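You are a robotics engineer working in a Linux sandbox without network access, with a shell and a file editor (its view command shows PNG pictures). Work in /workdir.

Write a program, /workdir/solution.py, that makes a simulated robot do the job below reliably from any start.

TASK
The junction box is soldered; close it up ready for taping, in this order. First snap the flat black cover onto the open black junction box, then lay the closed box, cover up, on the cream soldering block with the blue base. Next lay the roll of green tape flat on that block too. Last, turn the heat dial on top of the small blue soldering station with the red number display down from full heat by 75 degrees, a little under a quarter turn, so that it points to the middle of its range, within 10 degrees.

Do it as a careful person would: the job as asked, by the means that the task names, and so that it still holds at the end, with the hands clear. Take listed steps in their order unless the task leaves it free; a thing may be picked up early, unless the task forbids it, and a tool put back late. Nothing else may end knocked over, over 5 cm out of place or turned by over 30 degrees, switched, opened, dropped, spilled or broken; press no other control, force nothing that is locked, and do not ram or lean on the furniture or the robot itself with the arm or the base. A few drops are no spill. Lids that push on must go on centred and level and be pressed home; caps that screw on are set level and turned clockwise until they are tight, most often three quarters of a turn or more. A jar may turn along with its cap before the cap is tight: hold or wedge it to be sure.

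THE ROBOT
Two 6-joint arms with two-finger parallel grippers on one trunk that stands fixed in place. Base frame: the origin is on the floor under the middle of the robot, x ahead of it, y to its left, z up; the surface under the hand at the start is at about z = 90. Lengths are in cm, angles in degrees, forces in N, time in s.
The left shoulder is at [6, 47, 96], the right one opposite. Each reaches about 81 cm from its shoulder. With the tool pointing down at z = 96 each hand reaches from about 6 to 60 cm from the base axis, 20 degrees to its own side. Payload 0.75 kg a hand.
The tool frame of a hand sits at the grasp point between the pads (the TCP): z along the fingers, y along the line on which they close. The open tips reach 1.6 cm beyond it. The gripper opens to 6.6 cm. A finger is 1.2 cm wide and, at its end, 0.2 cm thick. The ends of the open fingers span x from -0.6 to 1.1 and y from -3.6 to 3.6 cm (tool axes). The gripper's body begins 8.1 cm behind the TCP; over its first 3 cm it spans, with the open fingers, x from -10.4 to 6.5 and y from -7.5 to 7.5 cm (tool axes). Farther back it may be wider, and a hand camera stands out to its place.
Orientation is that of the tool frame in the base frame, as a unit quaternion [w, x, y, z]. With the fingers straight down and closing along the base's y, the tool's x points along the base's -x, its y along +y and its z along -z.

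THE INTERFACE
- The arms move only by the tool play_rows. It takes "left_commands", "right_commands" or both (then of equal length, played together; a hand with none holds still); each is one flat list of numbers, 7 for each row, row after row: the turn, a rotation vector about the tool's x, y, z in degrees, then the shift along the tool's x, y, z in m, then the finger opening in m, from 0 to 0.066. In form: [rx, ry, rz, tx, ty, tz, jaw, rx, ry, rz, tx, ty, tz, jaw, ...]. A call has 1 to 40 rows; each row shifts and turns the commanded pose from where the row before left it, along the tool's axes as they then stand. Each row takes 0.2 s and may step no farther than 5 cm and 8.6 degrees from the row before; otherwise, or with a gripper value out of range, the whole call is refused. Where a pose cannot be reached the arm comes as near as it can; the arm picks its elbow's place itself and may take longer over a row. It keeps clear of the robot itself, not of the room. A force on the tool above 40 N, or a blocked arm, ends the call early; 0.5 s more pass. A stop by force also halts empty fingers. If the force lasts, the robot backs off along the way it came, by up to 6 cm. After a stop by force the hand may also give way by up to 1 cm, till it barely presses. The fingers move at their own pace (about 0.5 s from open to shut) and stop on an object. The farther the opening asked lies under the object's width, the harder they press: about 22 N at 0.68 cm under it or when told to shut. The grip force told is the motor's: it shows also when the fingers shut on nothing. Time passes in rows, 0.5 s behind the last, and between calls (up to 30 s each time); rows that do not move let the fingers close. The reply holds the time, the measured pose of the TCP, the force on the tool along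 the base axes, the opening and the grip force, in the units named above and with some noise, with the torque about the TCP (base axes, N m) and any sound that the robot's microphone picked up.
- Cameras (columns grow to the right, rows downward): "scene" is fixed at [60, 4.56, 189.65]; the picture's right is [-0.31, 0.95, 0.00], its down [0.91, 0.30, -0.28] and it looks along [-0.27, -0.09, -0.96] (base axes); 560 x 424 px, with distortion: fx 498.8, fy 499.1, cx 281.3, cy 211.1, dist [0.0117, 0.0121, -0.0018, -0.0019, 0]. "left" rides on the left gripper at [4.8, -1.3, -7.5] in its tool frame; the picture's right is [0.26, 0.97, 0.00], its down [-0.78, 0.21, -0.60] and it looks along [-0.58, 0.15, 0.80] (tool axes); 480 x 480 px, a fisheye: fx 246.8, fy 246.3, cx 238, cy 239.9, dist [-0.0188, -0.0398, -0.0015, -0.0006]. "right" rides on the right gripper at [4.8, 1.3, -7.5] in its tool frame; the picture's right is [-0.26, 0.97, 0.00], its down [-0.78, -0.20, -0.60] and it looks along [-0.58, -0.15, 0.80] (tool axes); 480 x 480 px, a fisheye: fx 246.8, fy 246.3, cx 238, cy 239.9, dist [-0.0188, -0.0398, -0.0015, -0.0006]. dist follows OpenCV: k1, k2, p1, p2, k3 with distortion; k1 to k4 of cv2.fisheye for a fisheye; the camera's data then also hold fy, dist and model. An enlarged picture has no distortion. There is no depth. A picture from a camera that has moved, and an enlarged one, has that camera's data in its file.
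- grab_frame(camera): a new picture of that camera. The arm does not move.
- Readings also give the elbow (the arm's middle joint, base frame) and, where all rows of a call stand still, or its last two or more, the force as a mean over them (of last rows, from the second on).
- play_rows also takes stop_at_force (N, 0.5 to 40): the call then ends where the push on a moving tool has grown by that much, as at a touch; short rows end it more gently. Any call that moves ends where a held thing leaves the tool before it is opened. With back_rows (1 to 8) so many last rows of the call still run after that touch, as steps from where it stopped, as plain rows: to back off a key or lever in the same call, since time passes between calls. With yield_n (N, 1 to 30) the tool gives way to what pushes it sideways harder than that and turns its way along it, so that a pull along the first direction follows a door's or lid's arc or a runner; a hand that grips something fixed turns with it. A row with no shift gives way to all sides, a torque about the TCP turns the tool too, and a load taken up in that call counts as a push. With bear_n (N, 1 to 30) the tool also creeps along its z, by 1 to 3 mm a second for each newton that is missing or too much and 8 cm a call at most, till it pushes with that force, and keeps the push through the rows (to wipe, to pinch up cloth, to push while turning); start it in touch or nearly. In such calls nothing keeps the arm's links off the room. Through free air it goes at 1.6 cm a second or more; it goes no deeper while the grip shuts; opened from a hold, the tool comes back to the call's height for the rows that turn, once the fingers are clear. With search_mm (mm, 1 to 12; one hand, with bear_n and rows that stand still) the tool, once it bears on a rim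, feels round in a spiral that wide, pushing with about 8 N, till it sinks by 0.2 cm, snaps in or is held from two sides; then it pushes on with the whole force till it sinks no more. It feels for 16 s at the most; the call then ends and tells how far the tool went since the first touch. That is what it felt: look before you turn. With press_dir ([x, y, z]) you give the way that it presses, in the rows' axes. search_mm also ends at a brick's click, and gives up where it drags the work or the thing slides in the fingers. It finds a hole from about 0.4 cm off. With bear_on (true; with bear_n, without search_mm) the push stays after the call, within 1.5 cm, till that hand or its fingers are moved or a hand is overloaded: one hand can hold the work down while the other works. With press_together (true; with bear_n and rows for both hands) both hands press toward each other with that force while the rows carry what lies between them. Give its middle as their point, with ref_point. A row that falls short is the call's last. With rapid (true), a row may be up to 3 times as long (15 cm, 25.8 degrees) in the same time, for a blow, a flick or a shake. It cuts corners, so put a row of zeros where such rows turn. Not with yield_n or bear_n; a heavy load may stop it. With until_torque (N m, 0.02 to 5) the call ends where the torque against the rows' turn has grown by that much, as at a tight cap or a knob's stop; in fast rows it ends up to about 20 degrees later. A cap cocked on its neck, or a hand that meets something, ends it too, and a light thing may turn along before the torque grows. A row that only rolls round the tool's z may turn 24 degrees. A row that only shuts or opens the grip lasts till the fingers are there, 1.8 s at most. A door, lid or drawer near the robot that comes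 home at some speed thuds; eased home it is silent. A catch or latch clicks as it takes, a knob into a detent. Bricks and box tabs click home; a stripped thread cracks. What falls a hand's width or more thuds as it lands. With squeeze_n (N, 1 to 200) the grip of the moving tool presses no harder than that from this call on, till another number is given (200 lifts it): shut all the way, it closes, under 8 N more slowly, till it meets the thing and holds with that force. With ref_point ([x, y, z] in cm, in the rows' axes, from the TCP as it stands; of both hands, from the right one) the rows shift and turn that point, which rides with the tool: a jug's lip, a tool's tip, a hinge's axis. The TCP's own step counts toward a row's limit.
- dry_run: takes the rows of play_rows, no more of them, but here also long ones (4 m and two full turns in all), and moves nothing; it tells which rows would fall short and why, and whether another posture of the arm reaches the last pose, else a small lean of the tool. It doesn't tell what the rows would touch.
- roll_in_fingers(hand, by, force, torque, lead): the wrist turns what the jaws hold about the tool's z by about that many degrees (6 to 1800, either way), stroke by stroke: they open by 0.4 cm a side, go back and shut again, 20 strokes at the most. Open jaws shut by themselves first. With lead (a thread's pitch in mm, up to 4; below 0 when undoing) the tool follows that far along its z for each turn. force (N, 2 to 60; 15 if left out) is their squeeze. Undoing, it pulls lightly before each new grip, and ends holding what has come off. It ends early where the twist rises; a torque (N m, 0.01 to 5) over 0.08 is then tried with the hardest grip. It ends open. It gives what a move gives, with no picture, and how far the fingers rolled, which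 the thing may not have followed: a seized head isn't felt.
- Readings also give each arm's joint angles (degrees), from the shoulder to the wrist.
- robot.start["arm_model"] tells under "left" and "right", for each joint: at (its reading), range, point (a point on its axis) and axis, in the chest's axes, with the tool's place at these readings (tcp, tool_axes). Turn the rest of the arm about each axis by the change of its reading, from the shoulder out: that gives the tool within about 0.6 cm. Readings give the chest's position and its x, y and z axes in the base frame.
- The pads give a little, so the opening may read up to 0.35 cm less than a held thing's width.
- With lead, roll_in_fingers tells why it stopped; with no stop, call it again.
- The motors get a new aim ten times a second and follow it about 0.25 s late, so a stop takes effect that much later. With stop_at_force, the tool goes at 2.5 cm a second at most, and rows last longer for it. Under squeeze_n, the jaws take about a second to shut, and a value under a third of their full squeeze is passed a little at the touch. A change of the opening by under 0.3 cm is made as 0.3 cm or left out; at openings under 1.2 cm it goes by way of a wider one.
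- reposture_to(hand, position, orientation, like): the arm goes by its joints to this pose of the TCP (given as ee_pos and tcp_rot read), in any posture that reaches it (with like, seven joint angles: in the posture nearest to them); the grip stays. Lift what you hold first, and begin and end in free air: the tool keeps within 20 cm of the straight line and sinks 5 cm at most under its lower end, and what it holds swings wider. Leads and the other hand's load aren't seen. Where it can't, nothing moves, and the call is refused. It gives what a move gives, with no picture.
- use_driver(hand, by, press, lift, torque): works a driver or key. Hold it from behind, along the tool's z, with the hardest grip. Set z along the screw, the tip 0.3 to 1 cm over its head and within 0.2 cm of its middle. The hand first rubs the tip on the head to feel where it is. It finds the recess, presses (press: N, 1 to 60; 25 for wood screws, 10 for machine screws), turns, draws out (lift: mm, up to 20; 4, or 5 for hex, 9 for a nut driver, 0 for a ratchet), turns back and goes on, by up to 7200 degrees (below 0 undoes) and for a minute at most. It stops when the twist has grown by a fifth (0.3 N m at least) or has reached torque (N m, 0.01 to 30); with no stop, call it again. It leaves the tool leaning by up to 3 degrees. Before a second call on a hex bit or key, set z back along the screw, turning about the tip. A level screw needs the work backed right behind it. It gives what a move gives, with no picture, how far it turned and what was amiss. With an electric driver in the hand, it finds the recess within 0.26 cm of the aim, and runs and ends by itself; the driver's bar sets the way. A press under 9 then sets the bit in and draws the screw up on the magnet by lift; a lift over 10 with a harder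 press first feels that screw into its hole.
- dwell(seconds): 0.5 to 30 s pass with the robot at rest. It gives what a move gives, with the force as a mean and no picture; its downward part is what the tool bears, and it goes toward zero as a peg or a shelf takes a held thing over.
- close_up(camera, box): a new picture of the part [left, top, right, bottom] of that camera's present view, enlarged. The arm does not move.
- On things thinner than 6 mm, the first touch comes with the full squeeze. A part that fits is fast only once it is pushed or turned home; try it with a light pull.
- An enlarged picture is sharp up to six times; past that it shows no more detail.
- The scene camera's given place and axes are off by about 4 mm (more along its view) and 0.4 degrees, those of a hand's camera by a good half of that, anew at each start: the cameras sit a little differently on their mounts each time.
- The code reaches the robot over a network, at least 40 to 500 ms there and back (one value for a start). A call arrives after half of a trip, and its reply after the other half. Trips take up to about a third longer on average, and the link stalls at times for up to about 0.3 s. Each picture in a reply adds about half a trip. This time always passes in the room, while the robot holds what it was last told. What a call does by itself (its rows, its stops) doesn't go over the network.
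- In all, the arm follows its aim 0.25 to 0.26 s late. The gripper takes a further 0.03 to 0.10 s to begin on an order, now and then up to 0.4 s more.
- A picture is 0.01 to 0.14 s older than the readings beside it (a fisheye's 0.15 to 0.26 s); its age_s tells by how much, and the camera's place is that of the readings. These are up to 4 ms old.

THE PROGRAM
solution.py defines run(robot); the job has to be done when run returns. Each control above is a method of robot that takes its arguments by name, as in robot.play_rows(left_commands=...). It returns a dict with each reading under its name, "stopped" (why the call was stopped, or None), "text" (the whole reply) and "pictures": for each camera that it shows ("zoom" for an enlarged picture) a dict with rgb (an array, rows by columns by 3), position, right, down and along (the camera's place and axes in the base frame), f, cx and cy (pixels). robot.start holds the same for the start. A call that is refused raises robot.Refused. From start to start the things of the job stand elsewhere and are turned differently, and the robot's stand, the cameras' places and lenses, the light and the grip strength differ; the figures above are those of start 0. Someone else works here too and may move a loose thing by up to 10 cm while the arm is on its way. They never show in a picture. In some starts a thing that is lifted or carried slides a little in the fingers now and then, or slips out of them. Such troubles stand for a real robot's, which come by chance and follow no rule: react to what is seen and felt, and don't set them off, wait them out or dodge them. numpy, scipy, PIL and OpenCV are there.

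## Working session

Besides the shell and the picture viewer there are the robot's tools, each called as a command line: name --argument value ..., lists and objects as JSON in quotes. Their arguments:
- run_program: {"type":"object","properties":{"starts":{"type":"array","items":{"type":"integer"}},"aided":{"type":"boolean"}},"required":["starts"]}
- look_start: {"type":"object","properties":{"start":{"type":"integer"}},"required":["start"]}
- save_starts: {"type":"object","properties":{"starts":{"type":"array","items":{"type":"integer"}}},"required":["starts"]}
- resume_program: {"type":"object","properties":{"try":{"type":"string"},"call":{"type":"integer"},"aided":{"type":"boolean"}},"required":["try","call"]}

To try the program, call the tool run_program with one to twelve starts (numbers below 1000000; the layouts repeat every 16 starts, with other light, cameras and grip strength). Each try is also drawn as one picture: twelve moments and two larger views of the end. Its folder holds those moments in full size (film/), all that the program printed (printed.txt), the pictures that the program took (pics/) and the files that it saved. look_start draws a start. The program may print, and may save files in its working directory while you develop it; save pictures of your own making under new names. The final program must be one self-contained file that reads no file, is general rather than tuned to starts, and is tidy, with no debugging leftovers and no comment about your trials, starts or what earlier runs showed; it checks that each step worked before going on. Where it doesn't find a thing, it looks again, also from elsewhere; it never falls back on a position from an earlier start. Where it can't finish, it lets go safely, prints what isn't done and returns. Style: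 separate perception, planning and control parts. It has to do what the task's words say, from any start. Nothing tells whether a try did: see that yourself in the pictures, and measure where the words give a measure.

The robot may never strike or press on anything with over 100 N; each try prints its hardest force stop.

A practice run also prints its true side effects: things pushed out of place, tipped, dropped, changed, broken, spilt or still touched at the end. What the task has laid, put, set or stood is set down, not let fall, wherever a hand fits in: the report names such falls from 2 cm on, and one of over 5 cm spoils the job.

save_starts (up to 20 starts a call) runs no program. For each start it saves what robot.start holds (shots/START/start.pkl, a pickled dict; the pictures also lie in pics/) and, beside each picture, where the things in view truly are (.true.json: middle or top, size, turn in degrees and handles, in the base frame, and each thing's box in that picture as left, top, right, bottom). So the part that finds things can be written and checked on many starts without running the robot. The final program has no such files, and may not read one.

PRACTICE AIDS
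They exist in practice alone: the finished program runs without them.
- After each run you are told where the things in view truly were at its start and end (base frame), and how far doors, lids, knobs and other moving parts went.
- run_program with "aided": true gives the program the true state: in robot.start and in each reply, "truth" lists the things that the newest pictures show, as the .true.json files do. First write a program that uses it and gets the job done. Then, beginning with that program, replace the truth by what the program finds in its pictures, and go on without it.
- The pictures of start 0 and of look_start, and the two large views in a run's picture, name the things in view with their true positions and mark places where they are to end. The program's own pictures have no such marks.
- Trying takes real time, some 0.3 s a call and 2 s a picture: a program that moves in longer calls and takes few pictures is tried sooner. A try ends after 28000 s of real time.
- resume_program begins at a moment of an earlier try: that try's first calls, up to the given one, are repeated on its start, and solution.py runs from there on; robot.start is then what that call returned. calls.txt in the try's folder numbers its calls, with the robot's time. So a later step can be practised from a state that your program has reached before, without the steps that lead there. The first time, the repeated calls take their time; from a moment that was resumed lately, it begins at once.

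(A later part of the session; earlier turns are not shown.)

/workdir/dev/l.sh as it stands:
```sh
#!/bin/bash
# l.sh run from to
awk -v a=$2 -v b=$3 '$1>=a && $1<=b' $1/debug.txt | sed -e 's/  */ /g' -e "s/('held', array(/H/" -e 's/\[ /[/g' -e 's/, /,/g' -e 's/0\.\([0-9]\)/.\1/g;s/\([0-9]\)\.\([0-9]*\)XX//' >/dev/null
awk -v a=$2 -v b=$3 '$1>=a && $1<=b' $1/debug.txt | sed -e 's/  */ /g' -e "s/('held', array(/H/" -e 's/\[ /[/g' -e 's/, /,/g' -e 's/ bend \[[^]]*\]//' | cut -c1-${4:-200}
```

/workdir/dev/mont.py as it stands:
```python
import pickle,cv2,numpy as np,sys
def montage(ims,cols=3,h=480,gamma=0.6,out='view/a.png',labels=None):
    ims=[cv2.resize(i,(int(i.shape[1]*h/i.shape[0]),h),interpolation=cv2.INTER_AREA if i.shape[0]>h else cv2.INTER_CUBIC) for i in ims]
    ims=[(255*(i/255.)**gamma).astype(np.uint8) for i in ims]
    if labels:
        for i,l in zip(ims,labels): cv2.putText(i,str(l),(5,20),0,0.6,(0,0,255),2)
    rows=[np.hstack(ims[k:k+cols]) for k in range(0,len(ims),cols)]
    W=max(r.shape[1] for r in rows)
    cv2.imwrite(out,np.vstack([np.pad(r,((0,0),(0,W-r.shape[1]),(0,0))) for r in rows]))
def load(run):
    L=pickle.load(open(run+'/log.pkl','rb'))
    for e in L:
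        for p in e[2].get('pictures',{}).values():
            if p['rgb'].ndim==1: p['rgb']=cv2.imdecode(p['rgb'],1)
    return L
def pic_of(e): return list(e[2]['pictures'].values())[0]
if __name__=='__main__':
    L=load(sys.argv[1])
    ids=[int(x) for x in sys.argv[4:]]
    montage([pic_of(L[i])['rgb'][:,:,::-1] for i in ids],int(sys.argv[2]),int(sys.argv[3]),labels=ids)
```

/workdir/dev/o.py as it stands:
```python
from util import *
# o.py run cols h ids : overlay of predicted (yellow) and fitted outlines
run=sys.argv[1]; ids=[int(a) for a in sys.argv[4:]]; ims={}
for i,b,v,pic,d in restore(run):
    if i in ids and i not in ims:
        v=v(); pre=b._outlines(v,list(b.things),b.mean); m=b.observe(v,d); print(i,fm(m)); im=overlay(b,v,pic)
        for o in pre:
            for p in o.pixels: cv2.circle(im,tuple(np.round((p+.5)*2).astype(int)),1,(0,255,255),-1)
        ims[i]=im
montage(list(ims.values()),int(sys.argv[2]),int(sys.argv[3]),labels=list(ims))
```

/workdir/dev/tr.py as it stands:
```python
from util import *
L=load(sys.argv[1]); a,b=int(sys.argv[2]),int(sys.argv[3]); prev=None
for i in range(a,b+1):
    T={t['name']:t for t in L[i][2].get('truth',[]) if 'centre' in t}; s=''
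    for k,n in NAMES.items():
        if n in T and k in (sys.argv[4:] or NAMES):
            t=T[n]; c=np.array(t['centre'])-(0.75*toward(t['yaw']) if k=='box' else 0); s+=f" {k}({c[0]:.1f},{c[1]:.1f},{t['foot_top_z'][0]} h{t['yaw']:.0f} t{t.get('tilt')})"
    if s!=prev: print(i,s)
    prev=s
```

```bash
cd /workdir; cat > dev/m.py <<'E'
from util import *
import re
# margins: weakest confirmations in hand views, lowest likeness, moved things, in-hand jumps
for run in sys.argv[1:]:
    out=[]
    for l in open(run+'/debug.txt'):
        m=re.match(r"(\d+) +see (\w+) (\[.*?\]) (.*?) chi (\d+)",l)
        if m:
            M={k.strip():tuple(map(int,(a,b,c))) for k,a,b,c in re.findall(r"([a-zA-Z ]+):(\d+)/(\d+)/(\d+)",m[4])}
            for n in eval(m[3]):
                h,mi,bl=M.get(n.replace(' fingers','F'),(0,0,0))
                if h<1.4*max(10,3*mi,bl) and not (n=='station' and m[2]=='scene'): out.append(f"{m[1]}{m[2][0]}:{n} {h}/{mi}/{bl}")
            if int(m[5])>40: out.append(f"{m[1]}:chi{m[5]}")
        m=re.match(r"(\d+) +verify (.*) there ([\d.]+)",l)
        if m and float(m[3])<0.83: out.append(f"{m[1]}:{m[2]}~{m[3]}")
        if 'SETBACK' in l or ('!!' in l and 'click' not in l): out.append(l.strip()[:60])
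    print(run[5:],'; '.join(dict.fromkeys(out)))
E
python3 dev/m.py runs/019* runs/020*; dev/l.sh runs/019_start4 72 79 150; python3 dev/tr.py runs/020_start7 0 30 box;  python3 dev/o.py runs/019_start4 2 600 75 79
```

```text
019_start2 32 !! snap None
019_start4 36 !! snap None; 79l:tape 49/22/0; 79 SETBACK the tape is not where it was
020_start10 31 !! snap None; 51r:closed box 36/12/4; 91s:tape 65/23/55; 99r:station 84/21/31
020_start11 30 !! snap None
020_start5 31 !! snap None; 53l:closed box 42/22/0
020_start6 29 !! snap None
020_start7 17 SETBACK the box is not where it was; 25s:box 0/141/0; 43 !! snap None
020_start8 31 !! snap None; 55l:closed box 49/27/9
72 mv l [39.12 6.39 100.28] err [0.15 0.08 0.36] F [1.2,-0.3,5.4] 2.59
73 see left ['tape'] leftF:42/0/0 block:47/0/0 station:6/0/0 tape:58/2/0 chi 2 [-0.04 -0.09 -0.05 -0.14 0.49 -0. ] 
74 mv l [39.1 6.37 95.28] err [0.25 0.01 0.37] F [0.2,-0.2,5.5] 2.59
75 see left ['tape'] leftF:36/0/0 block:36/0/0 station:6/0/2 tape:69/3/0 chi 1 [0.05 -0.02 0.02 -0.07 -0.1 0.01] 
76 mv l [39.09 6.35 94.28] err [-0.23 -0.14 0.05] F [1.1,-1.5,6.1] 2.59
77 mv l [39.09 6.35 94.28] err [0.03 0.06 -0.07] F [-2.9,3.1,3.0] 2.59
78 mv l [39.09 6.35 92.38] err [0.08 -0.03 0.19] F [1.3,-0.6,6.1] 2.59
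79 see left ['tape'] leftF:20/0/0 block:21/0/0 station:7/0/1 tape:49/22/0 chi 2 [0. 0. 0. 0. 0. 0.] 
79 see left ['tape'] leftF:20/0/0 block:22/0/0 station:7/0/1 tape:49/22/0 chi 4 [0. 0. 0. 0. 0. 0.] 
79 see left ['tape'] leftF:20/0/0 block:22/0/0 station:7/0/1 tape:49/22/0 chi 4 [0. 0. 0. 0. 0. 0.] 
79 SETBACK the tape is not where it was
0  box(38.5,6.8,90.0 h75 t0)
16  box(45.1,13.8,90.0 h75 t0)
75 leftF:36/0 block:37/0 station:6/0 tape:69/3
79 leftF:20/0 block:21/0 station:7/0 tape:49/22
```

View /workdir/view/a.png

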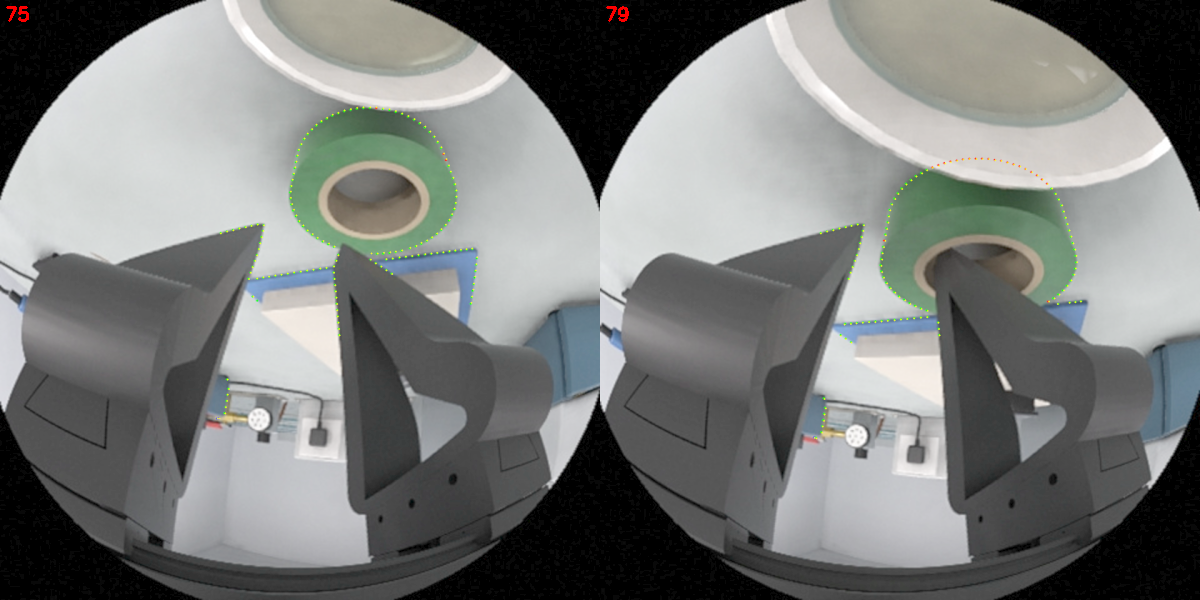

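```bash
cd /workdir; dev/l.sh runs/020_start5 51 56 210 | sed 's/leftF.*closed box:/cb:/';  dev/l.sh runs/020_start8 53 58 230| sed 's/leftF.*closed box:/cb:/'; python3 dev/tr.py runs/020_start8 50 60 box; python3 dev/o.py runs/020_start10 3 480 51 91 99
```

```text
51 see left ['closed box'] cb:51/4/10 chi 11 [0. 0.04 -0.02 0.02 0. 0.08] H[0.05,-0.08,0.34,-1.02,-6.39,-0.41]))
51 way [43.2 3.07 95.9 ] [47.94 5.32 95.9 ] [54.27 8.31 95.9 ] [59.01 10.55 95.9 ] [59.01 10.55 95.9 ]
52 mv l [59.01 10.55 95.9 ] err [-0.12 -0.01 0.1 ] F [-23.8,17.7,-4.7] 3.76
53 see left ['closed box'] cb:42/22/0 chi 4 [0. 0. 0. 0. 0. 0.] H[0.05,-0.08,0.34,-1.02,-6.39,-0.41]))
53 see left ['closed box'] cb:64/0/0 chi 8 [-0.03 0.21 -0.13 -0.02 0.17 -0.16] H[0.01,-0.05,0.02,-0.66,-0.03,-0.1 ]))
54 mv l [58.84 10.64 95.12] err [0.15 0.07 -0.55] F [25.0,-16.6,-0.1] 3.76
55 mv l [58.84 10.64 95.12] err [0.02 0.02 -0.16] F [24.3,-17.3,-0.3] 3.76
56 mv l [58.84 10.64 94.22] err [-0.02 -0.02 0.21] F [-4.2,3.9,8.7] 3.76
53 see left ['closed box'] cb:59/8/18 chi 17 [0.02 -0.01 0.01 0.02 0.01 0. ] H[-0.17,0.07,0.45,-1.65,7.47,-1.68]))
53 way [42.69 5.28 95.91] [47.15 7.63 95.91] [53.11 10.76 95.91] [57.57 13.11 95.91] [57.57 13.11 95.91]
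54 mv l [57.57 13.11 95.91] err [0.04 0.06 -0.1 ] F [-23.1,13.4,-5.4] 3.78
55 see left ['closed box'] cb:49/27/9 chi 9 [0. 0. 0. 0. 0. 0.] H[-0.17,0.07,0.45,-1.65,7.47,-1.68]))
55 see left ['closed box'] cb:79/0/0 chi 15 [-0.03 0.48 -0.11 -0.13 -0.11 -0.01] H[-0.07,0.05,0.08,0.33,0.02,-0.18]))
56 mv l [57.39 13.17 95.16] err [-0.06 0.08 -0.46] F [20.9,-12.0,-0.4] 3.78
57 mv l [57.39 13.17 95.16] err [0.04 -0.09 -0.16] F [22.7,-12.3,-0.2] 3.78
58 mv l [57.39 13.17 94.26] err [0.06 -0.04 0.21] F [5.4,-2.9,7.9] 3.78
50  box(43.0,4.9,90.0 h142 t0)
51  box(43.1,4.8,90.0 h142 t0)
52  box(43.0,4.9,91.8 h142 t1)
54  box(57.7,13.3,93.0 h133 t7)
56  box(57.3,12.8,92.3 h131 t0)
57  box(57.4,12.6,92.5 h131 t1)
58  box(57.5,12.7,92.0 h132 t1)
59  box(57.5,12.7,92.0 h131 t0)
51 rightF:17/0 tape:0/5 closed box:37/12
91 block:66/0 tape:64/24
99 rightF:11/0 station:90/22
```

View /workdir/view/a.png

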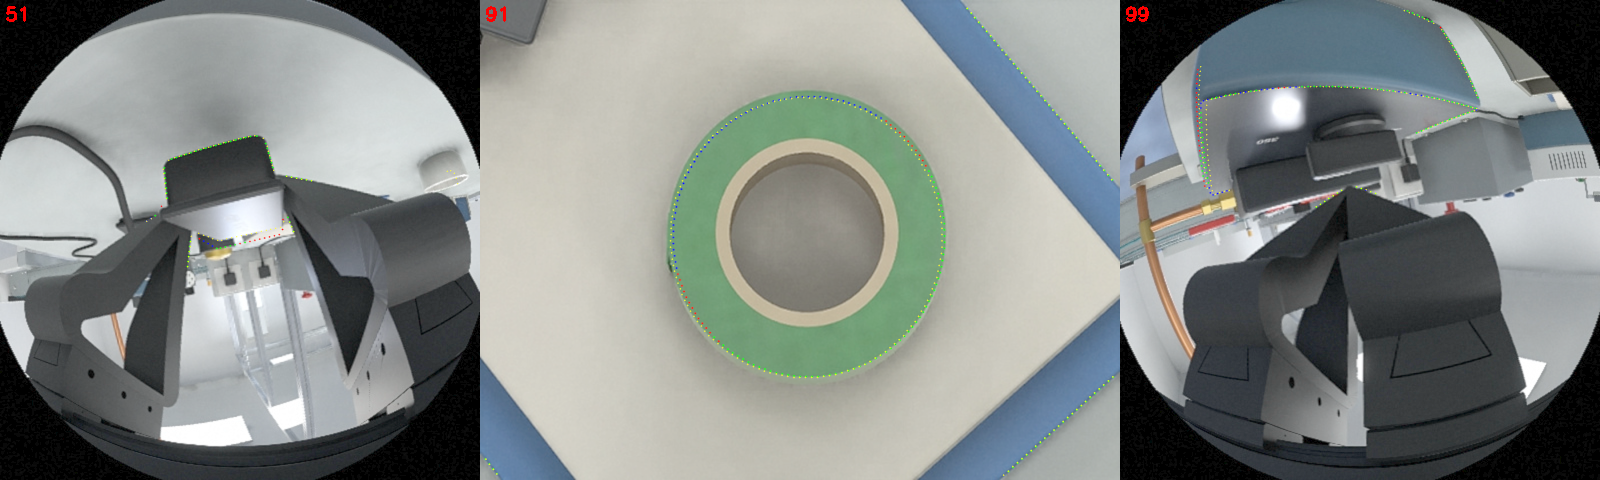

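```bash
cd /workdir && wc -l src/* && cat dev/build.sh && cat src/p0_head.py src/p1_geometry.py src/p2_shapes.py
```

```text
   15 src/p0_head.py
  187 src/p1_geometry.py
   66 src/p2_shapes.py
  111 src/p3_view.py
  265 src/p4_belief.py
  134 src/p5_top.py
  115 src/p6_eyes.py
  226 src/p7_plan.py
   96 src/p8_control.py
  287 src/p9_job.py
 1502 total
#!/bin/bash
# usage: build.sh [extra dev file ...]
cd /workdir; cat src/p*.py > dev/lib.py; cat dev/lib.py "$@" > solution.py
"""Close a junction box, lay it and a roll of tape on a soldering block, and turn a heat dial down.

Perception fits shape models to the pictures and keeps one joint estimate of the things, the
cameras and the arms' reading errors. Planning picks grasps and places that are in reach and clear.
Control drives the soft arms. The job at the end strings these together and checks every step.
"""
from collections import namedtuple
from functools import cache, partial
from itertools import dropwhile, product

import cv2
import numpy as np
from scipy import ndimage, optimize
from scipy.spatial.transform import Rotation

# ======================================================================================
# Geometry. Lengths are in cm, angles in degrees, poses are 4 x 4 matrices.
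# ======================================================================================

UP = np.array([0.0, 0.0, 1.0])

# The cells of a map of the bench.
CELL = 0.25
MAP_LOW, MAP_HIGH = np.array([16.0, -44.0]), np.array([92.0, 56.0])
MAP = np.stack(np.meshgrid(*(np.arange(a, b, CELL) for a, b in zip(MAP_LOW, MAP_HIGH)), indexing="ij"), -1)


def unit(v):
    v = np.asarray(v, float)
    return v / np.maximum(np.linalg.norm(v, axis=-1, keepdims=True), 1e-12)


def wrap(angle, period=360.0):
    return (angle + period / 2) % period - period / 2


def toward(heading):
    return np.array([np.cos(np.radians(heading)), np.sin(np.radians(heading)), 0.0])


def heading_of(v):
    return np.degrees(np.arctan2(v[..., 1], v[..., 0]))


def angle_between(a, b):
    return np.degrees(np.arccos(np.clip((unit(a) * unit(b)).sum(-1), -1, 1)))


def turn(rotvec):
    return cv2.Rodrigues(np.radians(np.asarray(rotvec, float)))[0]


def turn_vector(matrix):
    return np.degrees(Rotation.from_matrix(matrix).as_rotvec())


def frame(position=(0, 0, 0), axes=np.eye(3)):
    pose = np.eye(4)
    pose[:3, :3], pose[:3, 3] = axes, position
    return pose


def upright(position, heading):
    return frame(position, turn(UP * heading))


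def inverse(pose):
    return frame(-pose[:3, :3].T @ pose[:3, 3], pose[:3, :3].T)


def apply(pose, points):
    """The points as moved by a pose, or by each of a stack of poses."""
    origin = pose[:3, 3] if pose.ndim == 2 else pose[..., None, :3, 3]
    return np.asarray(points, float) @ pose[..., :3, :3].swapaxes(-1, -2) + origin


def shifted(pose, shift):
    return frame(pose[:3, 3] + shift, pose[:3, :3])


def nudged(pose, change):
    """The pose after a shift and a turn (six numbers) along its own axes."""
    return pose @ frame(change[:3], turn(change[3:]))


def tilt_of(pose):
    return angle_between(pose[:3, 2], UP)


def apart(first, second):
    """The distance between two poses, seen from above."""
    return np.linalg.norm(first[..., :2, 3] - second[..., :2, 3], axis=-1)


def difference(start, end):
    """The shift and turn (six numbers, along the axes of start) that lead from start to end."""
    step = inverse(start) @ end
    return np.r_[step[:3, 3], turn_vector(step[:3, :3])]


def proper(axes):
    return Rotation.from_matrix(np.array(axes).T).as_matrix()


def cells(points):
    index = np.rint((points[..., :2] - MAP_LOW) / CELL).astype(int)
    return tuple(np.clip(index[..., axis], 0, MAP.shape[axis] - 1) for axis in (0, 1))


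def disc(radius):
    return cv2.getStructuringElement(cv2.MORPH_ELLIPSE, (2 * round(radius / CELL) + 1,) * 2)


def footprint(points):
    hull = cv2.convexHull(np.stack(cells(points)[::-1], -1).astype(np.int32))
    return cv2.fillConvexPoly(np.zeros(MAP.shape[:2], np.uint8), hull, 1)


class Chain:
    """The kinematics of one arm, as its motors read it."""

    MOVING = [0, 1, 3, 4, 5, 6]

    def __init__(self, start, side):
        model = start["arm_model"][side]
        chest = frame(start["chest position"], proper(start["chest axes"]))
        self.rest = np.array(model["at"])[self.MOVING]
        self.limits = np.array(model["range"])[self.MOVING]
        self.points = apply(chest, model["point"])[self.MOVING]
        self.axes = unit(np.array(model["axis"])[self.MOVING]) @ chest[:3, :3].T
        self.tool = chest @ frame(model["tcp"], proper(model["tool_axes"]))
        self.shoulder = self.points[1]
        stations = [self.shoulder, self.points[2], self.points[4], self.tool[:3, 3]]
        self.upper, self.fore, self.hand = np.linalg.norm(np.diff(stations, axis=0), axis=1)

    def links(self, joints):
        """The tool's pose, and a point on each joint's axis with that axis."""
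        motion, points, axes = np.eye(4), [], []
        for point, axis, angle in zip(self.points, self.axes, joints - self.rest):
            points.append(apply(motion, point))
            axes.append(motion[:3, :3] @ axis)
            swing = turn(axis * angle)
            motion = motion @ frame(point - swing @ point, swing)
        return motion @ self.tool, np.array(points), np.array(axes)

    def forward(self, joints):
        return self.links(joints)[0]

    def solve(self, pose, near):
        """The joint angles nearest to the given ones that put the tool at the pose, or close to it."""
        joints = np.array(near, float)
        for _ in range(40):
            tool, points, axes = self.links(joints)
            error = np.r_[pose[:3, 3] - tool[:3, 3],
                          self.hand * np.radians(turn_vector(pose[:3, :3] @ tool[:3, :3].T))]
            if np.abs(error).max() < 1e-4:
                break
            rates = np.hstack([np.cross(axes, tool[:3, 3] - points), self.hand * axes])
            step = np.degrees(np.linalg.solve(rates @ rates.T + 0.01 * np.eye(6), rates @ error))
            joints += step * min(1.0, 10 / np.abs(step).max())
        return joints

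    def torques(self, joints, force):
        """The joint torques (N m) with which the tool exerts the force."""
        tool, points, axes = self.links(joints)
        return np.cross(axes, tool[:3, 3] - points) @ force / 100

    def weight_torques(self, joints):
        """Roughly, the torques (N m) of the arm's own weight about its joints."""
        tool, points, axes = self.links(joints)
        centres = [0.3 * points[1] + 0.7 * points[2], points[2:4].mean(0), points[3:5].mean(0),
                   apply(tool, (0, 0, -15)), apply(tool, (-1.5, 0, -9))]
        torques = np.zeros(6)
        for link, (weight, centre) in enumerate(zip((8, 3.5, 4, 2, 6), centres), 2):
            torques[:link] -= weight * np.cross(axes[:link], centre - points[:link])[:, 2] / 100
        return torques

    def bends(self, poses):
        """How far the elbow and the wrist are from straight, and the roll from its middle, at tool poses."""
        span = poses[..., :3, 3] - self.hand * poses[..., :3, 2] - self.shoulder
        line, length = unit(span), np.linalg.norm(span, axis=-1, keepdims=True)
        along = np.minimum((length ** 2 + self.upper ** 2 - self.fore ** 2) / (2 * length), self.upper)
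        upper = along * line + np.sqrt(self.upper ** 2 - along ** 2) * unit(UP - line * line[..., 2:])
        fore = unit(span - upper)
        roll = wrap(heading_of(poses[..., :3, 1]) - 90 - heading_of(span))
        return angle_between(upper, fore), angle_between(fore, poses[..., :3, 2]), roll

    def line(self, start, end, shares):
        """Tool poses on the straight line between two, turning the way that the roll joint can go."""
        bearings = [heading_of(pose[:3, 3] - self.hand * pose[:3, 2] - self.shoulder) for pose in (start, end)]
        swivel = wrap(bearings[1] - bearings[0]) + self.bends(end)[2] - self.bends(start)[2]
        rest = turn_vector(start[:3, :3].T @ turn(-UP * swivel) @ end[:3, :3])
        return [frame(start[:3, 3] + share * (end[:3, 3] - start[:3, 3]),
                      turn(UP * share * swivel) @ start[:3, :3] @ turn(share * rest)) for share in shares]

    def within_reach(self, pose):
        """The pose, drawn in toward the shoulder as far as the elbow needs."""
        inward = unit((self.shoulder - pose[:3, 3] + self.hand * pose[:3, 2]) * (1, 1, 0))
        poses = np.array([shifted(pose, inward * way) for way in range(30)])
        return poses[np.argmax(self.bends(poses)[0] >= 28)]


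# ======================================================================================
# Shapes. Each is a list of convex parts in the thing's own frame, z = 0 at its foot.
# ======================================================================================

BENCH = 90.0
FULL_GAP = 6.6
SIDES = ("left", "right")

# colour: the contrast that marks the part's outline, or None for a part that only hides others.
Part = namedtuple("Part", "corners bevel colour")


def slab(length, width, low, high, colour, bevel=0.0, corner=0.0, middle=0.0):
    corner = max(corner, bevel)
    ring = [np.array([middle + sx * (length / 2 - corner), sy * (width / 2 - corner), 0])
            + (corner - bevel) * toward(90 * quarter + angle)
            for quarter, (sx, sy) in enumerate([(1, 1), (-1, 1), (-1, -1), (1, -1)])
            for angle in ((0, 45, 90) if corner > bevel else (45,))]
    return Part(np.array([p + UP * z for p in ring for z in (low + bevel, high - bevel)]), bevel, colour)


def drum(radius, low, high, colour, sides=36, pose=np.eye(4)):
    corners = [radius * toward(360 * k / sides) + UP * z for k in range(sides) for z in (low, high)]
    return Part(apply(pose, corners), 0.0, colour)


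def finger_shape(gap):
    """Both fingers in the tool's frame, each from sections given as z, x range and y range."""
    pieces = [("dark", (1.57, (-0.12, 0.84), (0.0, 0.18)), (-1.4, (-1.22, 1.42), (0.31, 1.55))),
              (None, (-1.2, (-1.2, 1.45), (0.25, 1.55)), (-6.5, (-3.0, 2.0), (0.6, 3.2))),
              (None, (-4.0, (-1.0, 2.8), (0.7, 3.0)), (-8.0, (-2.0, 2.8), (0.7, 3.0)))]
    return [Part(np.array([(x, sign * (gap / 2 + y), z) for z, xs, ys in sections for x in xs for y in ys]),
                 0.0, colour) for colour, *sections in pieces for sign in (1, -1)]


def corners_of(shape):
    return np.vstack([part.corners + part.bevel * np.sign(part.corners - part.corners.mean(0)) for part in shape])


def hand_pose(heading, lean, tip):
    """The tool leaning toward the heading and closing level across it, the fingertips' low edge at tip."""
    axes = turn(UP * heading) @ turn((0, -lean, 0)) @ np.diag([-1.0, 1.0, -1.0])
    return frame(np.array(tip) - axes @ FINGERTIP, axes)


FINGERTIP = np.array([0.84, 0.0, 1.57])
COVER_SEAT = frame((0, 0, 1.37))
TAPE_RADIUS, TAPE_BORE = 3.1, 1.75
BLOCK_TOP = np.array([10.0, 6.0, 2.0])
PANEL_HEIGHT, DIAL_HEIGHT, DIAL_BAR_WIDTH = 7.5, 9.5, 1.05

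BOX = [slab(7.0, 3.6, 0, 1.65, "dark", bevel=0.19, corner=0.42),
       drum(0.67, 3.2, 4.94, "dark", sides=12, pose=frame((0, 0, 0.76), turn((0, 90, 0))))]
COVER = [slab(7.3, 3.9, 0.35, 0.7, "dark", bevel=0.1), slab(6.4, 3.0, 0, 0.35, None)]
SHAPES = {
    "box": BOX,
    "cover": COVER,
    "closed box": BOX + [COVER[0]._replace(corners=apply(COVER_SEAT, COVER[0].corners))],
    "tape": [drum(TAPE_RADIUS, 0, 1.9, "green wall"), drum(TAPE_RADIUS, 1.88, 1.9, "green top")],
    "block": [slab(23, 15, 0, 0.42, "blue", bevel=0.2), slab(20.6, 12.5, 0.4, BLOCK_TOP[2], None)],
    "station": [slab(15, 14, 0.3, 7.45, "blue wall", bevel=0.56, middle=3.5),
                slab(14.3, 13.3, 7.48, PANEL_HEIGHT, "slate", middle=3.5),
                slab(4.2, 10.0, PANEL_HEIGHT, 10.3, None, middle=6.5), drum(2.8, PANEL_HEIGHT, DIAL_HEIGHT, None, 12)],
}
```

```bash
cd /workdir && cat src/p3_view.py src/p4_belief.py
```

```text
# ======================================================================================
# Perception: pictures
# ======================================================================================


def ramp(values, zero, one):
    return np.clip((values - zero) / (one - zero), 0, 1).astype(np.float32)


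class View:
    """One picture, with its camera model and its colours taken against those of the bench."""

    LEVELS = {"dark": (0.22, 0.4), "black": (0.4, 0.9), "blue": (0.1, 0.3), "cream": (0.0, 0.2),
              "slate": (-0.2, -0.1)}

    def __init__(self, camera, picture, white=None):
        self.camera = camera
        self.focal = np.array([picture["f"], picture.get("fy", picture["f"])])
        self.centre = np.array([picture["cx"], picture["cy"]])
        self.distortion = picture.get("dist")
        self.fisheye = picture.get("model") == "fisheye"
        self.pose = frame(picture["position"], proper([picture[k] for k in ("right", "down", "along")]))
        self.size = np.array(picture["rgb"].shape[1::-1])
        levels = np.log(cv2.GaussianBlur(picture["rgb"].astype(np.float32), (0, 0), 0.7) + 25)
        self.white = self._bench_colour(levels) if white is None else white
        red, green, blue = np.moveaxis(levels - self.white, -1, 0)
        light = (red + green + blue) / 3
        self.contrast = {"light": light, "dark": -light, "black": -light, "slate": red - blue - light / 2,
                         "blue": blue - red, "cream": 3 * (red - blue), "red": red - np.maximum(green, blue),
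                         "green": 2 * (green - np.maximum(red, blue))}
        # From above, glossy walls mirror what is under them and show no colour of their own.
        for face in ("blue wall", "green wall") if camera in SIDES else ("green top",):
            self.contrast[face] = self.contrast[face.split()[0]]

    @staticmethod
    def _bench_colour(levels):
        """The commonest of the brighter, nearly grey colours."""
        colours = levels[::4, ::4].reshape(-1, 3)
        grey = colours[np.ptp(colours, axis=1) <= max(0.25, np.percentile(np.ptp(colours, axis=1), 30))]
        light = grey.mean(1)
        return np.median(grey[light > np.percentile(light, 90) - 0.3], axis=0)

    def pixels(self, points):
        """Where points, given in the camera's frame, lie in the picture."""
        x, y, z = np.moveaxis(points, -1, 0)
        if self.fisheye:
            radius = np.hypot(x, y) + 1e-9
            angle = np.minimum(np.arctan2(radius, z), 1.35)
            scale = angle * np.polyval([*self.distortion[::-1], 1], angle ** 2) / radius
            x, y = x * scale, y * scale
        else:
            x, y = x / np.maximum(z, 1e-3), y / np.maximum(z, 1e-3)
            if self.distortion is not None:
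                k1, k2, p1, p2, k3 = self.distortion
                r2 = x * x + y * y
                scale = np.polyval([k3, k2, k1, 1], r2)
                x, y = (x * scale + 2 * p1 * x * y + p2 * (r2 + 2 * x * x),
                        y * scale + 2 * p2 * x * y + p1 * (r2 + 2 * y * y))
        return np.stack([x, y], -1) * self.focal + self.centre

    def holds(self, pixels, margin=0):
        inside = ((pixels >= margin) & (pixels <= self.size - 1 - margin)).all(-1)
        if self.fisheye:
            inside &= np.linalg.norm(pixels - self.centre, axis=-1) < 0.97 * self.focal[0] - margin
        return inside

    def sample(self, colour, pixels):
        pixels = np.array(pixels, np.float32, ndmin=3)
        return cv2.remap(self.contrast[colour], pixels, None, cv2.INTER_LINEAR, borderMode=cv2.BORDER_REPLICATE)

    def share(self, colour, pixels):
        """From 0 to 1, how clearly the pixels have that colour."""
        return ramp(self.sample(colour, pixels), *self.LEVELS.get(colour, (0.15, 0.4)))

    def edges(self, colour, pixels, normals, reach):
        """Along each normal, the offset and the strength of the best step out of that colour."""
        steps = np.arange(-np.ceil(reach.max()) - 2, np.ceil(reach.max()) + 2.1, 0.5)
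        line = pixels[:, None] + normals[:, None] * steps[:, None]
        beside = (normals[:, ::-1] * (1, -1))[:, None]
        profile = sum(self.sample(colour, line + k * beside) for k in (-1, 0, 1)) / 3
        fall, steps = profile[:, :-4] - profile[:, 4:], steps[2:-2]
        best = 1 + np.argmax((fall * np.exp(-0.5 * (steps / (reach[:, None] + 1)) ** 4))[:, 1:-1], axis=1)
        before, peak, after = (fall[np.arange(len(best)), best + k] for k in (-1, 0, 1))
        between = 0.5 * (before - after) / np.minimum(before - 2 * peak + after, -1e-6)
        return steps[best] + 0.5 * np.clip(between, -1, 1), peak


def silhouette(corners, bevel, spacing):
    """Of a convex part in a camera's frame: points on its outline, their outward normals, and the
    planes through the camera that bound it. The spacing is an angle in radians."""
    rays = unit(corners)
    middle = unit(rays.mean(0))
    for _ in range(20):
        if (rays @ middle).min() > 0.1:
            break
        middle = unit(middle + 0.15 * rays[np.argmin(rays @ middle)])
    across = np.linalg.svd(middle[None])[2][1:]
    flat = rays @ across.T / np.maximum(rays @ middle, 0.02)[:, None]
    order = cv2.convexHull((1000 * flat).astype(np.float32), returnPoints=False).ravel()
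    starts, ends = corners[order], corners[np.roll(order, -1)]
    planes = unit(np.cross(starts, ends))
    planes *= -np.sign((planes @ rays.mean(0)).sum())
    run = np.r_[0, np.cumsum(np.linalg.norm(unit(starts) - unit(ends), axis=1))]
    marks = np.arange(spacing / 2, run[-1], spacing)
    edge = np.searchsorted(run, marks) - 1
    share = (marks - run[edge]) / np.diff(run)[edge]
    near, far = share * np.linalg.norm(starts[edge], axis=1), (1 - share) * np.linalg.norm(ends[edge], axis=1)
    points = starts[edge] + (near / (near + far))[:, None] * (ends - starts)[edge]
    return points + bevel * planes[edge], planes[edge], planes


# ======================================================================================
# Perception: one joint estimate of things, cameras and arms
# ======================================================================================

# parent: None for a thing that stands free, else the hand or the thing that it rides on.
Thing = namedtuple("Thing", "shape parent anchor")
Outline = namedtuple("Outline", "name colour points pixels normals")
# blanks: outline points that cannot be judged, as the same colour lies on both sides.
Match = namedtuple("Match", "hits misses blanks")


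def lying(shift, swing):
    """The spread of a pose that is level and at a known height."""
    return np.array([shift, shift, 0.005, 0.02, 0.02, swing])


def loose(shift, swing):
    return np.array([shift] * 3 + [swing] * 3)


def confirms(match):
    return match.hits >= max(10, 3 * match.misses, match.blanks)


def refutes(match):
    return match.misses >= max(12, 1.5 * match.hits)


class Belief:
    """A Gaussian over the things' poses, the cameras' mounts and the arms' joint errors."""

    BACKDROPS = ("block", "station")

    def __init__(self, start):
        self.mean, self.cov, self.slots, self.things = np.zeros(0), np.zeros((0, 0)), {}, {}
        self.chains = {side: Chain(start, side) for side in SIDES}
        self.mounts, self.joints, self.loads = {}, {}, {}
        self.clutter = np.zeros(MAP.shape[:2])
        self._reset("scene camera", [0.4, 0.4, 0.8, 0.4, 0.4, 0.4])
        for side, chain in self.chains.items():
            self.mounts[side] = inverse(chain.tool) @ View(side, start["pictures"][side]).pose
            self._reset(side + " camera", loose(0.25, 0.3))
            self._reset(side + " flange", loose(0.15, 0.2))
            self._reset(side + " offsets", [1.5, 2.0, 2.0, 3.0, 3.0, 2.5])
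            self._reset(side + " sag", [0.01, 0.15, 0.3, 0.6, 0.5, 0.01])
            self.set_posture(side, chain.rest, start[side + "_finger_gap"])

    def _reset(self, name, spread):
        if name not in self.slots:
            self.slots[name] = slice(len(self.mean), len(self.mean) + 6)
            self.mean, self.cov = np.pad(self.mean, (0, 6)), np.pad(self.cov, (0, 6))
        slot = self.slots[name]
        self.mean[slot] = self.cov[slot] = self.cov[:, slot] = 0
        self.loosen(name, spread)

    def loosen(self, name, spread):
        self.cov[self.slots[name], self.slots[name]] += np.diag(np.square(spread))

    def put(self, name, pose, spread, parent=None):
        """Take it that the thing is at that pose in the base frame, and from now on rides on parent."""
        anchor = inverse(self.pose(parent)) @ pose if parent else pose
        self.things[name] = Thing(SHAPES[name], parent, anchor)
        self._reset(name, spread)

    def forget(self, *names):
        self.things = {name: thing for name, thing in self.things.items() if name not in names}

    def held_by(self, side):
        return next((name for name, thing in self.things.items() if name in SHAPES and thing.parent == side), None)

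    def standing(self):
        return [name for name, thing in self.things.items() if not thing.parent]

    def bodies(self, *left_out):
        """The corners of each convex part of the standing things, but for the named ones."""
        return [apply(self.pose(name), corners_of([part]))
                for name in self.standing() if name not in left_out for part in SHAPES[name]]

    def ground(self, *left_out):
        """A map of the heights of all that stands on the bench, but for the named things."""
        heights = [footprint(corners) * (corners[:, 2].max() - BENCH) for corners in self.bodies(*left_out)]
        return np.max([self.clutter, *heights], axis=0)

    def set_posture(self, side, joints, gap):
        way = np.linalg.norm(joints - self.joints.get(side, joints))
        self.loosen(side + " flange", loose(0.012, 0.03) * np.sqrt(way))
        self.joints[side], self.loads[side] = joints, self.chains[side].weight_torques(joints)
        self.things[side + " fingers"] = Thing(finger_shape(gap), side, np.eye(4))
        self._reset(side + " fingers", loose(0.01, 0.05))
        self._reset(side, loose(0.025, 0.08))

    def pose(self, name, state=None):
        """The pose of a thing, or the true pose of a hand's tool, in the base frame."""
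        state = self.mean if state is None else state
        if name in SIDES:
            joints = self.joints[name] + self._joint_error(name, self.loads[name], state)
            base = nudged(self.chains[name].forward(joints), state[self.slots[name + " flange"]])
        else:
            _, parent, base = self.things[name]
            base = self.pose(parent, state) @ base if parent else base
        return nudged(base, state[self.slots[name]])

    def _joint_error(self, side, load, state):
        return state[self.slots[side + " offsets"]] + state[self.slots[side + " sag"]] * load

    def joints_for(self, side, pose, near):
        """The joint readings at which the tool truly is at the pose."""
        chain = self.chains[side]
        true = chain.solve(pose @ inverse(nudged(np.eye(4), self.mean[self.slots[side + " flange"]])), near)
        rough = true - self._joint_error(side, chain.weight_torques(true), self.mean)
        return true - self._joint_error(side, chain.weight_torques(rough), self.mean)

    def camera_pose(self, view, state=None):
        state = self.mean if state is None else state
        given = self.pose(view.camera, state) @ self.mounts[view.camera] if view.camera in SIDES else view.pose
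        return nudged(given, state[self.slots[view.camera + " camera"]])

    def observe(self, view, doubts):
        """Refine the estimate with a picture, and tell how well each thing's outline matched.

        doubts gives the spread by which certain things may have moved; the picture is used only if it
        confirms these. Other things that do not match are left out of the update."""
        saved = self.cov.copy()
        for name, spread in doubts.items():
            self.loosen(name, spread)
        names = [name for name, thing in self.things.items() if thing.parent in (None, view.camera)]
        mean, cov, matches = self._fit(view, names)
        sound = [name for name, match in matches.items() if match.misses <= max(0.6 * match.hits, 2)]
        if len(sound) < len(matches) and set(doubts) <= set(sound):
            mean, cov, better = self._fit(view, sound)
            matches.update(better)
        if all(confirms(matches[name]) for name in doubts):
            self.mean, self.cov = mean, cov
        else:
            self.cov = saved
        return matches

    def try_out(self, view, name):
        """How well the thing's outline can be matched to the picture. The estimate is left as it is."""
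        return self._fit(view, [name])[2][name]

    def _fit(self, view, names):
        """Seek edges near the predicted outlines and solve for the state, in ever narrower bands."""
        root = np.linalg.cholesky(self.cov + 1e-10 * np.eye(len(self.mean)))
        change = np.zeros(len(root))
        if view.camera in SIDES:
            change += self._rough(view, [name for name in self.standing() if name in names], None, root)
            held = self.held_by(view.camera)
            change += self._rough(view, [held], held, root) if held in names else 0
        matches = {name: Match(0, 0, 0) for name in names}
        for band in (18, 12, 8, 5, 3, 2, 2):
            state = self.mean + root @ change
            outlines = self._outlines(view, names, state)
            if not outlines:
                return self.mean, self.cov, matches
            owners = np.array([o.name for o in outlines for _ in o.points])
            slopes, scales = self._slopes(view, outlines, state)
            slopes = slopes @ root
            noise = np.hypot(0.25, 0.015 * scales)
            reach = np.minimum(3 * np.linalg.norm(slopes, axis=1), band) + 2 * noise
            ends = np.cumsum([len(o.points) for o in outlines])
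            offsets, strengths = np.hstack([view.edges(o.colour, o.pixels, o.normals, part)
                                            for o, part in zip(outlines, np.split(reach, ends))])
            crowding = np.maximum((owners[:, None] == owners).sum(1) / 20, 1)
            slack = np.maximum(1.5 * noise, reach / 4)
            wanted = offsets + slopes @ change
            for widening in (4, 2, 1, 1, 1):
                misfit = (wanted - slopes @ change) / (widening * slack)
                weights = ramp(strengths, 0.05, 0.2) / (1 + misfit ** 2) ** 2 / (crowding * noise ** 2)
                information = np.eye(len(change)) + slopes.T @ (weights[:, None] * slopes)
                change = np.linalg.solve(information, slopes.T @ (weights * wanted))
        hit = (np.abs(wanted - slopes @ change) < 0.5 + 3 * noise) & (strengths > 0.08)
        blank = np.hstack([np.minimum(*(view.share(o.colour, o.pixels + k * o.normals) for k in (-3, 4)))
                           for o in outlines])[0] > 0.5
        for name in names:
            matches[name] = Match(*(int(kind[owners == name].sum()) for kind in (hit, ~hit & ~blank, ~hit & blank)))
        self.last_fit = (outlines, hit, blank, change @ change)  # DEV
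        return self.mean + root @ change, root @ np.linalg.solve(information, root.T), matches

    def _outlines(self, view, names, state):
        """The stretches of the named things' outlines that nothing known hides."""
        seen_from = inverse(self.camera_pose(view, state))
        parts = []
        for name, thing in self.things.items():
            pose = seen_from @ self.pose(name, state)
            for part in thing.shape:
                corners = apply(pose, part.corners)
                if unit(corners.mean(0))[2] > 0.1:
                    margin = 3 / view.focal[0] + (part.bevel + 0.05) / np.linalg.norm(corners.mean(0))
                    parts.append((name, part, pose, margin, *silhouette(corners, part.bevel, 5 / view.focal[0])))
        outlines = []
        for rank, (name, part, pose, _, points, normals, _) in enumerate(parts):
            if name not in names or part.colour not in view.contrast:
                continue
            pixels = view.pixels(points)
            free = view.holds(pixels, 4)
            for index, (owner, other, _, margin, _, _, planes) in enumerate(parts):
                over = other.colour == part.colour or (index > rank and other.colour in (None, *view.contrast))
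                if index != rank and (over if owner == name else owner not in self.BACKDROPS):
                    free &= (unit(points) @ planes.T).max(1) > margin
            if free.any():
                outward = unit(view.pixels(points + 0.01 * normals) - pixels)
                outlines.append(Outline(name, part.colour, apply(inverse(pose), points[free]), pixels[free],
                                        outward[free]))
        return outlines

    def _rates(self, function, names, state):
        """The derivative of a function of the state, which depends only on what the names stand for."""
        slots = set()
        for name in names:
            while name:
                slots |= {key for key in self.slots if key == name or key.startswith(name + " ")}
                name = self.things[name].parent if name in self.things else None
        value = function(state)
        rates = np.zeros((len(value), len(state)))
        for index in (i for key in slots for i in range(len(state))[self.slots[key]]):
            moved = state.copy()
            moved[index] += 1e-4
            rates[:, index] = (function(moved) - value) / 1e-4
        return rates

    def _slopes(self, view, outlines, state):
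        """How the outline points move along their normals with the state, and their pixels per cm."""
        names = {o.name for o in outlines}
        normals = np.vstack([o.normals for o in outlines])

        def in_camera(state):
            seen_from = inverse(self.camera_pose(view, state))
            poses = {name: seen_from @ self.pose(name, state) for name in names}
            return np.vstack([apply(poses[o.name], o.points) for o in outlines])

        slopes = self._rates(lambda s: (view.pixels(in_camera(s)) * normals).sum(1), names | {view.camera}, state)
        return slopes, view.focal[0] / np.linalg.norm(in_camera(state), axis=1)

    def _rough(self, view, names, pivot, root):
        """Where a group of things is poorly known as the camera sees it: the change of state, in units of
        the spread, that best lays their outlines over their colours. The group turns about the pivot
        thing, or else about the camera."""
        camera = self.camera_pose(view)

        def seen(state):
            return inverse(self.camera_pose(view, state)) @ (self.pose(pivot, state) if pivot else camera)

        centre = seen(self.mean)
        rates = self._rates(lambda state: difference(centre, seen(state)), [view.camera, pivot], self.mean) @ root
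        prior = rates @ rates.T
        if np.trace(prior[:3, :3]) < 0.4:
            return np.zeros(len(root))
        outlines = self._outlines(view, names, self.mean)
        random, best, spread = np.random.default_rng(0), np.zeros(6), prior
        for count, depth in ((4000, 7), (1500, 5), (1000, 4), (1000, 3)):
            guesses = np.vstack([best, random.multivariate_normal(best, spread, count)])
            poses = np.tile(np.eye(4), (len(guesses), 1, 1))
            poses[:, :3, :3] = Rotation.from_rotvec(guesses[:, 3:], degrees=True).as_matrix()
            poses[:, :3, 3] = guesses[:, :3]
            scores = -0.1 * (guesses * np.linalg.solve(prior, guesses.T).T).sum(1)
            for o in outlines:
                pixels = view.pixels(apply(centre @ poses @ inverse(camera @ centre) @ self.pose(o.name), o.points))
                inner, outer = (view.share(o.colour, pixels + k * depth * o.normals) for k in (-0.7, 1))
                scores += ((inner - outer) * view.holds(pixels, depth)).sum(1)
            good = guesses[np.argsort(-scores)[:25]]
            best, spread = good[0], 0.7 * np.cov(good.T) + 0.002 * prior
        return rates.T @ np.linalg.solve(prior, best)
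```

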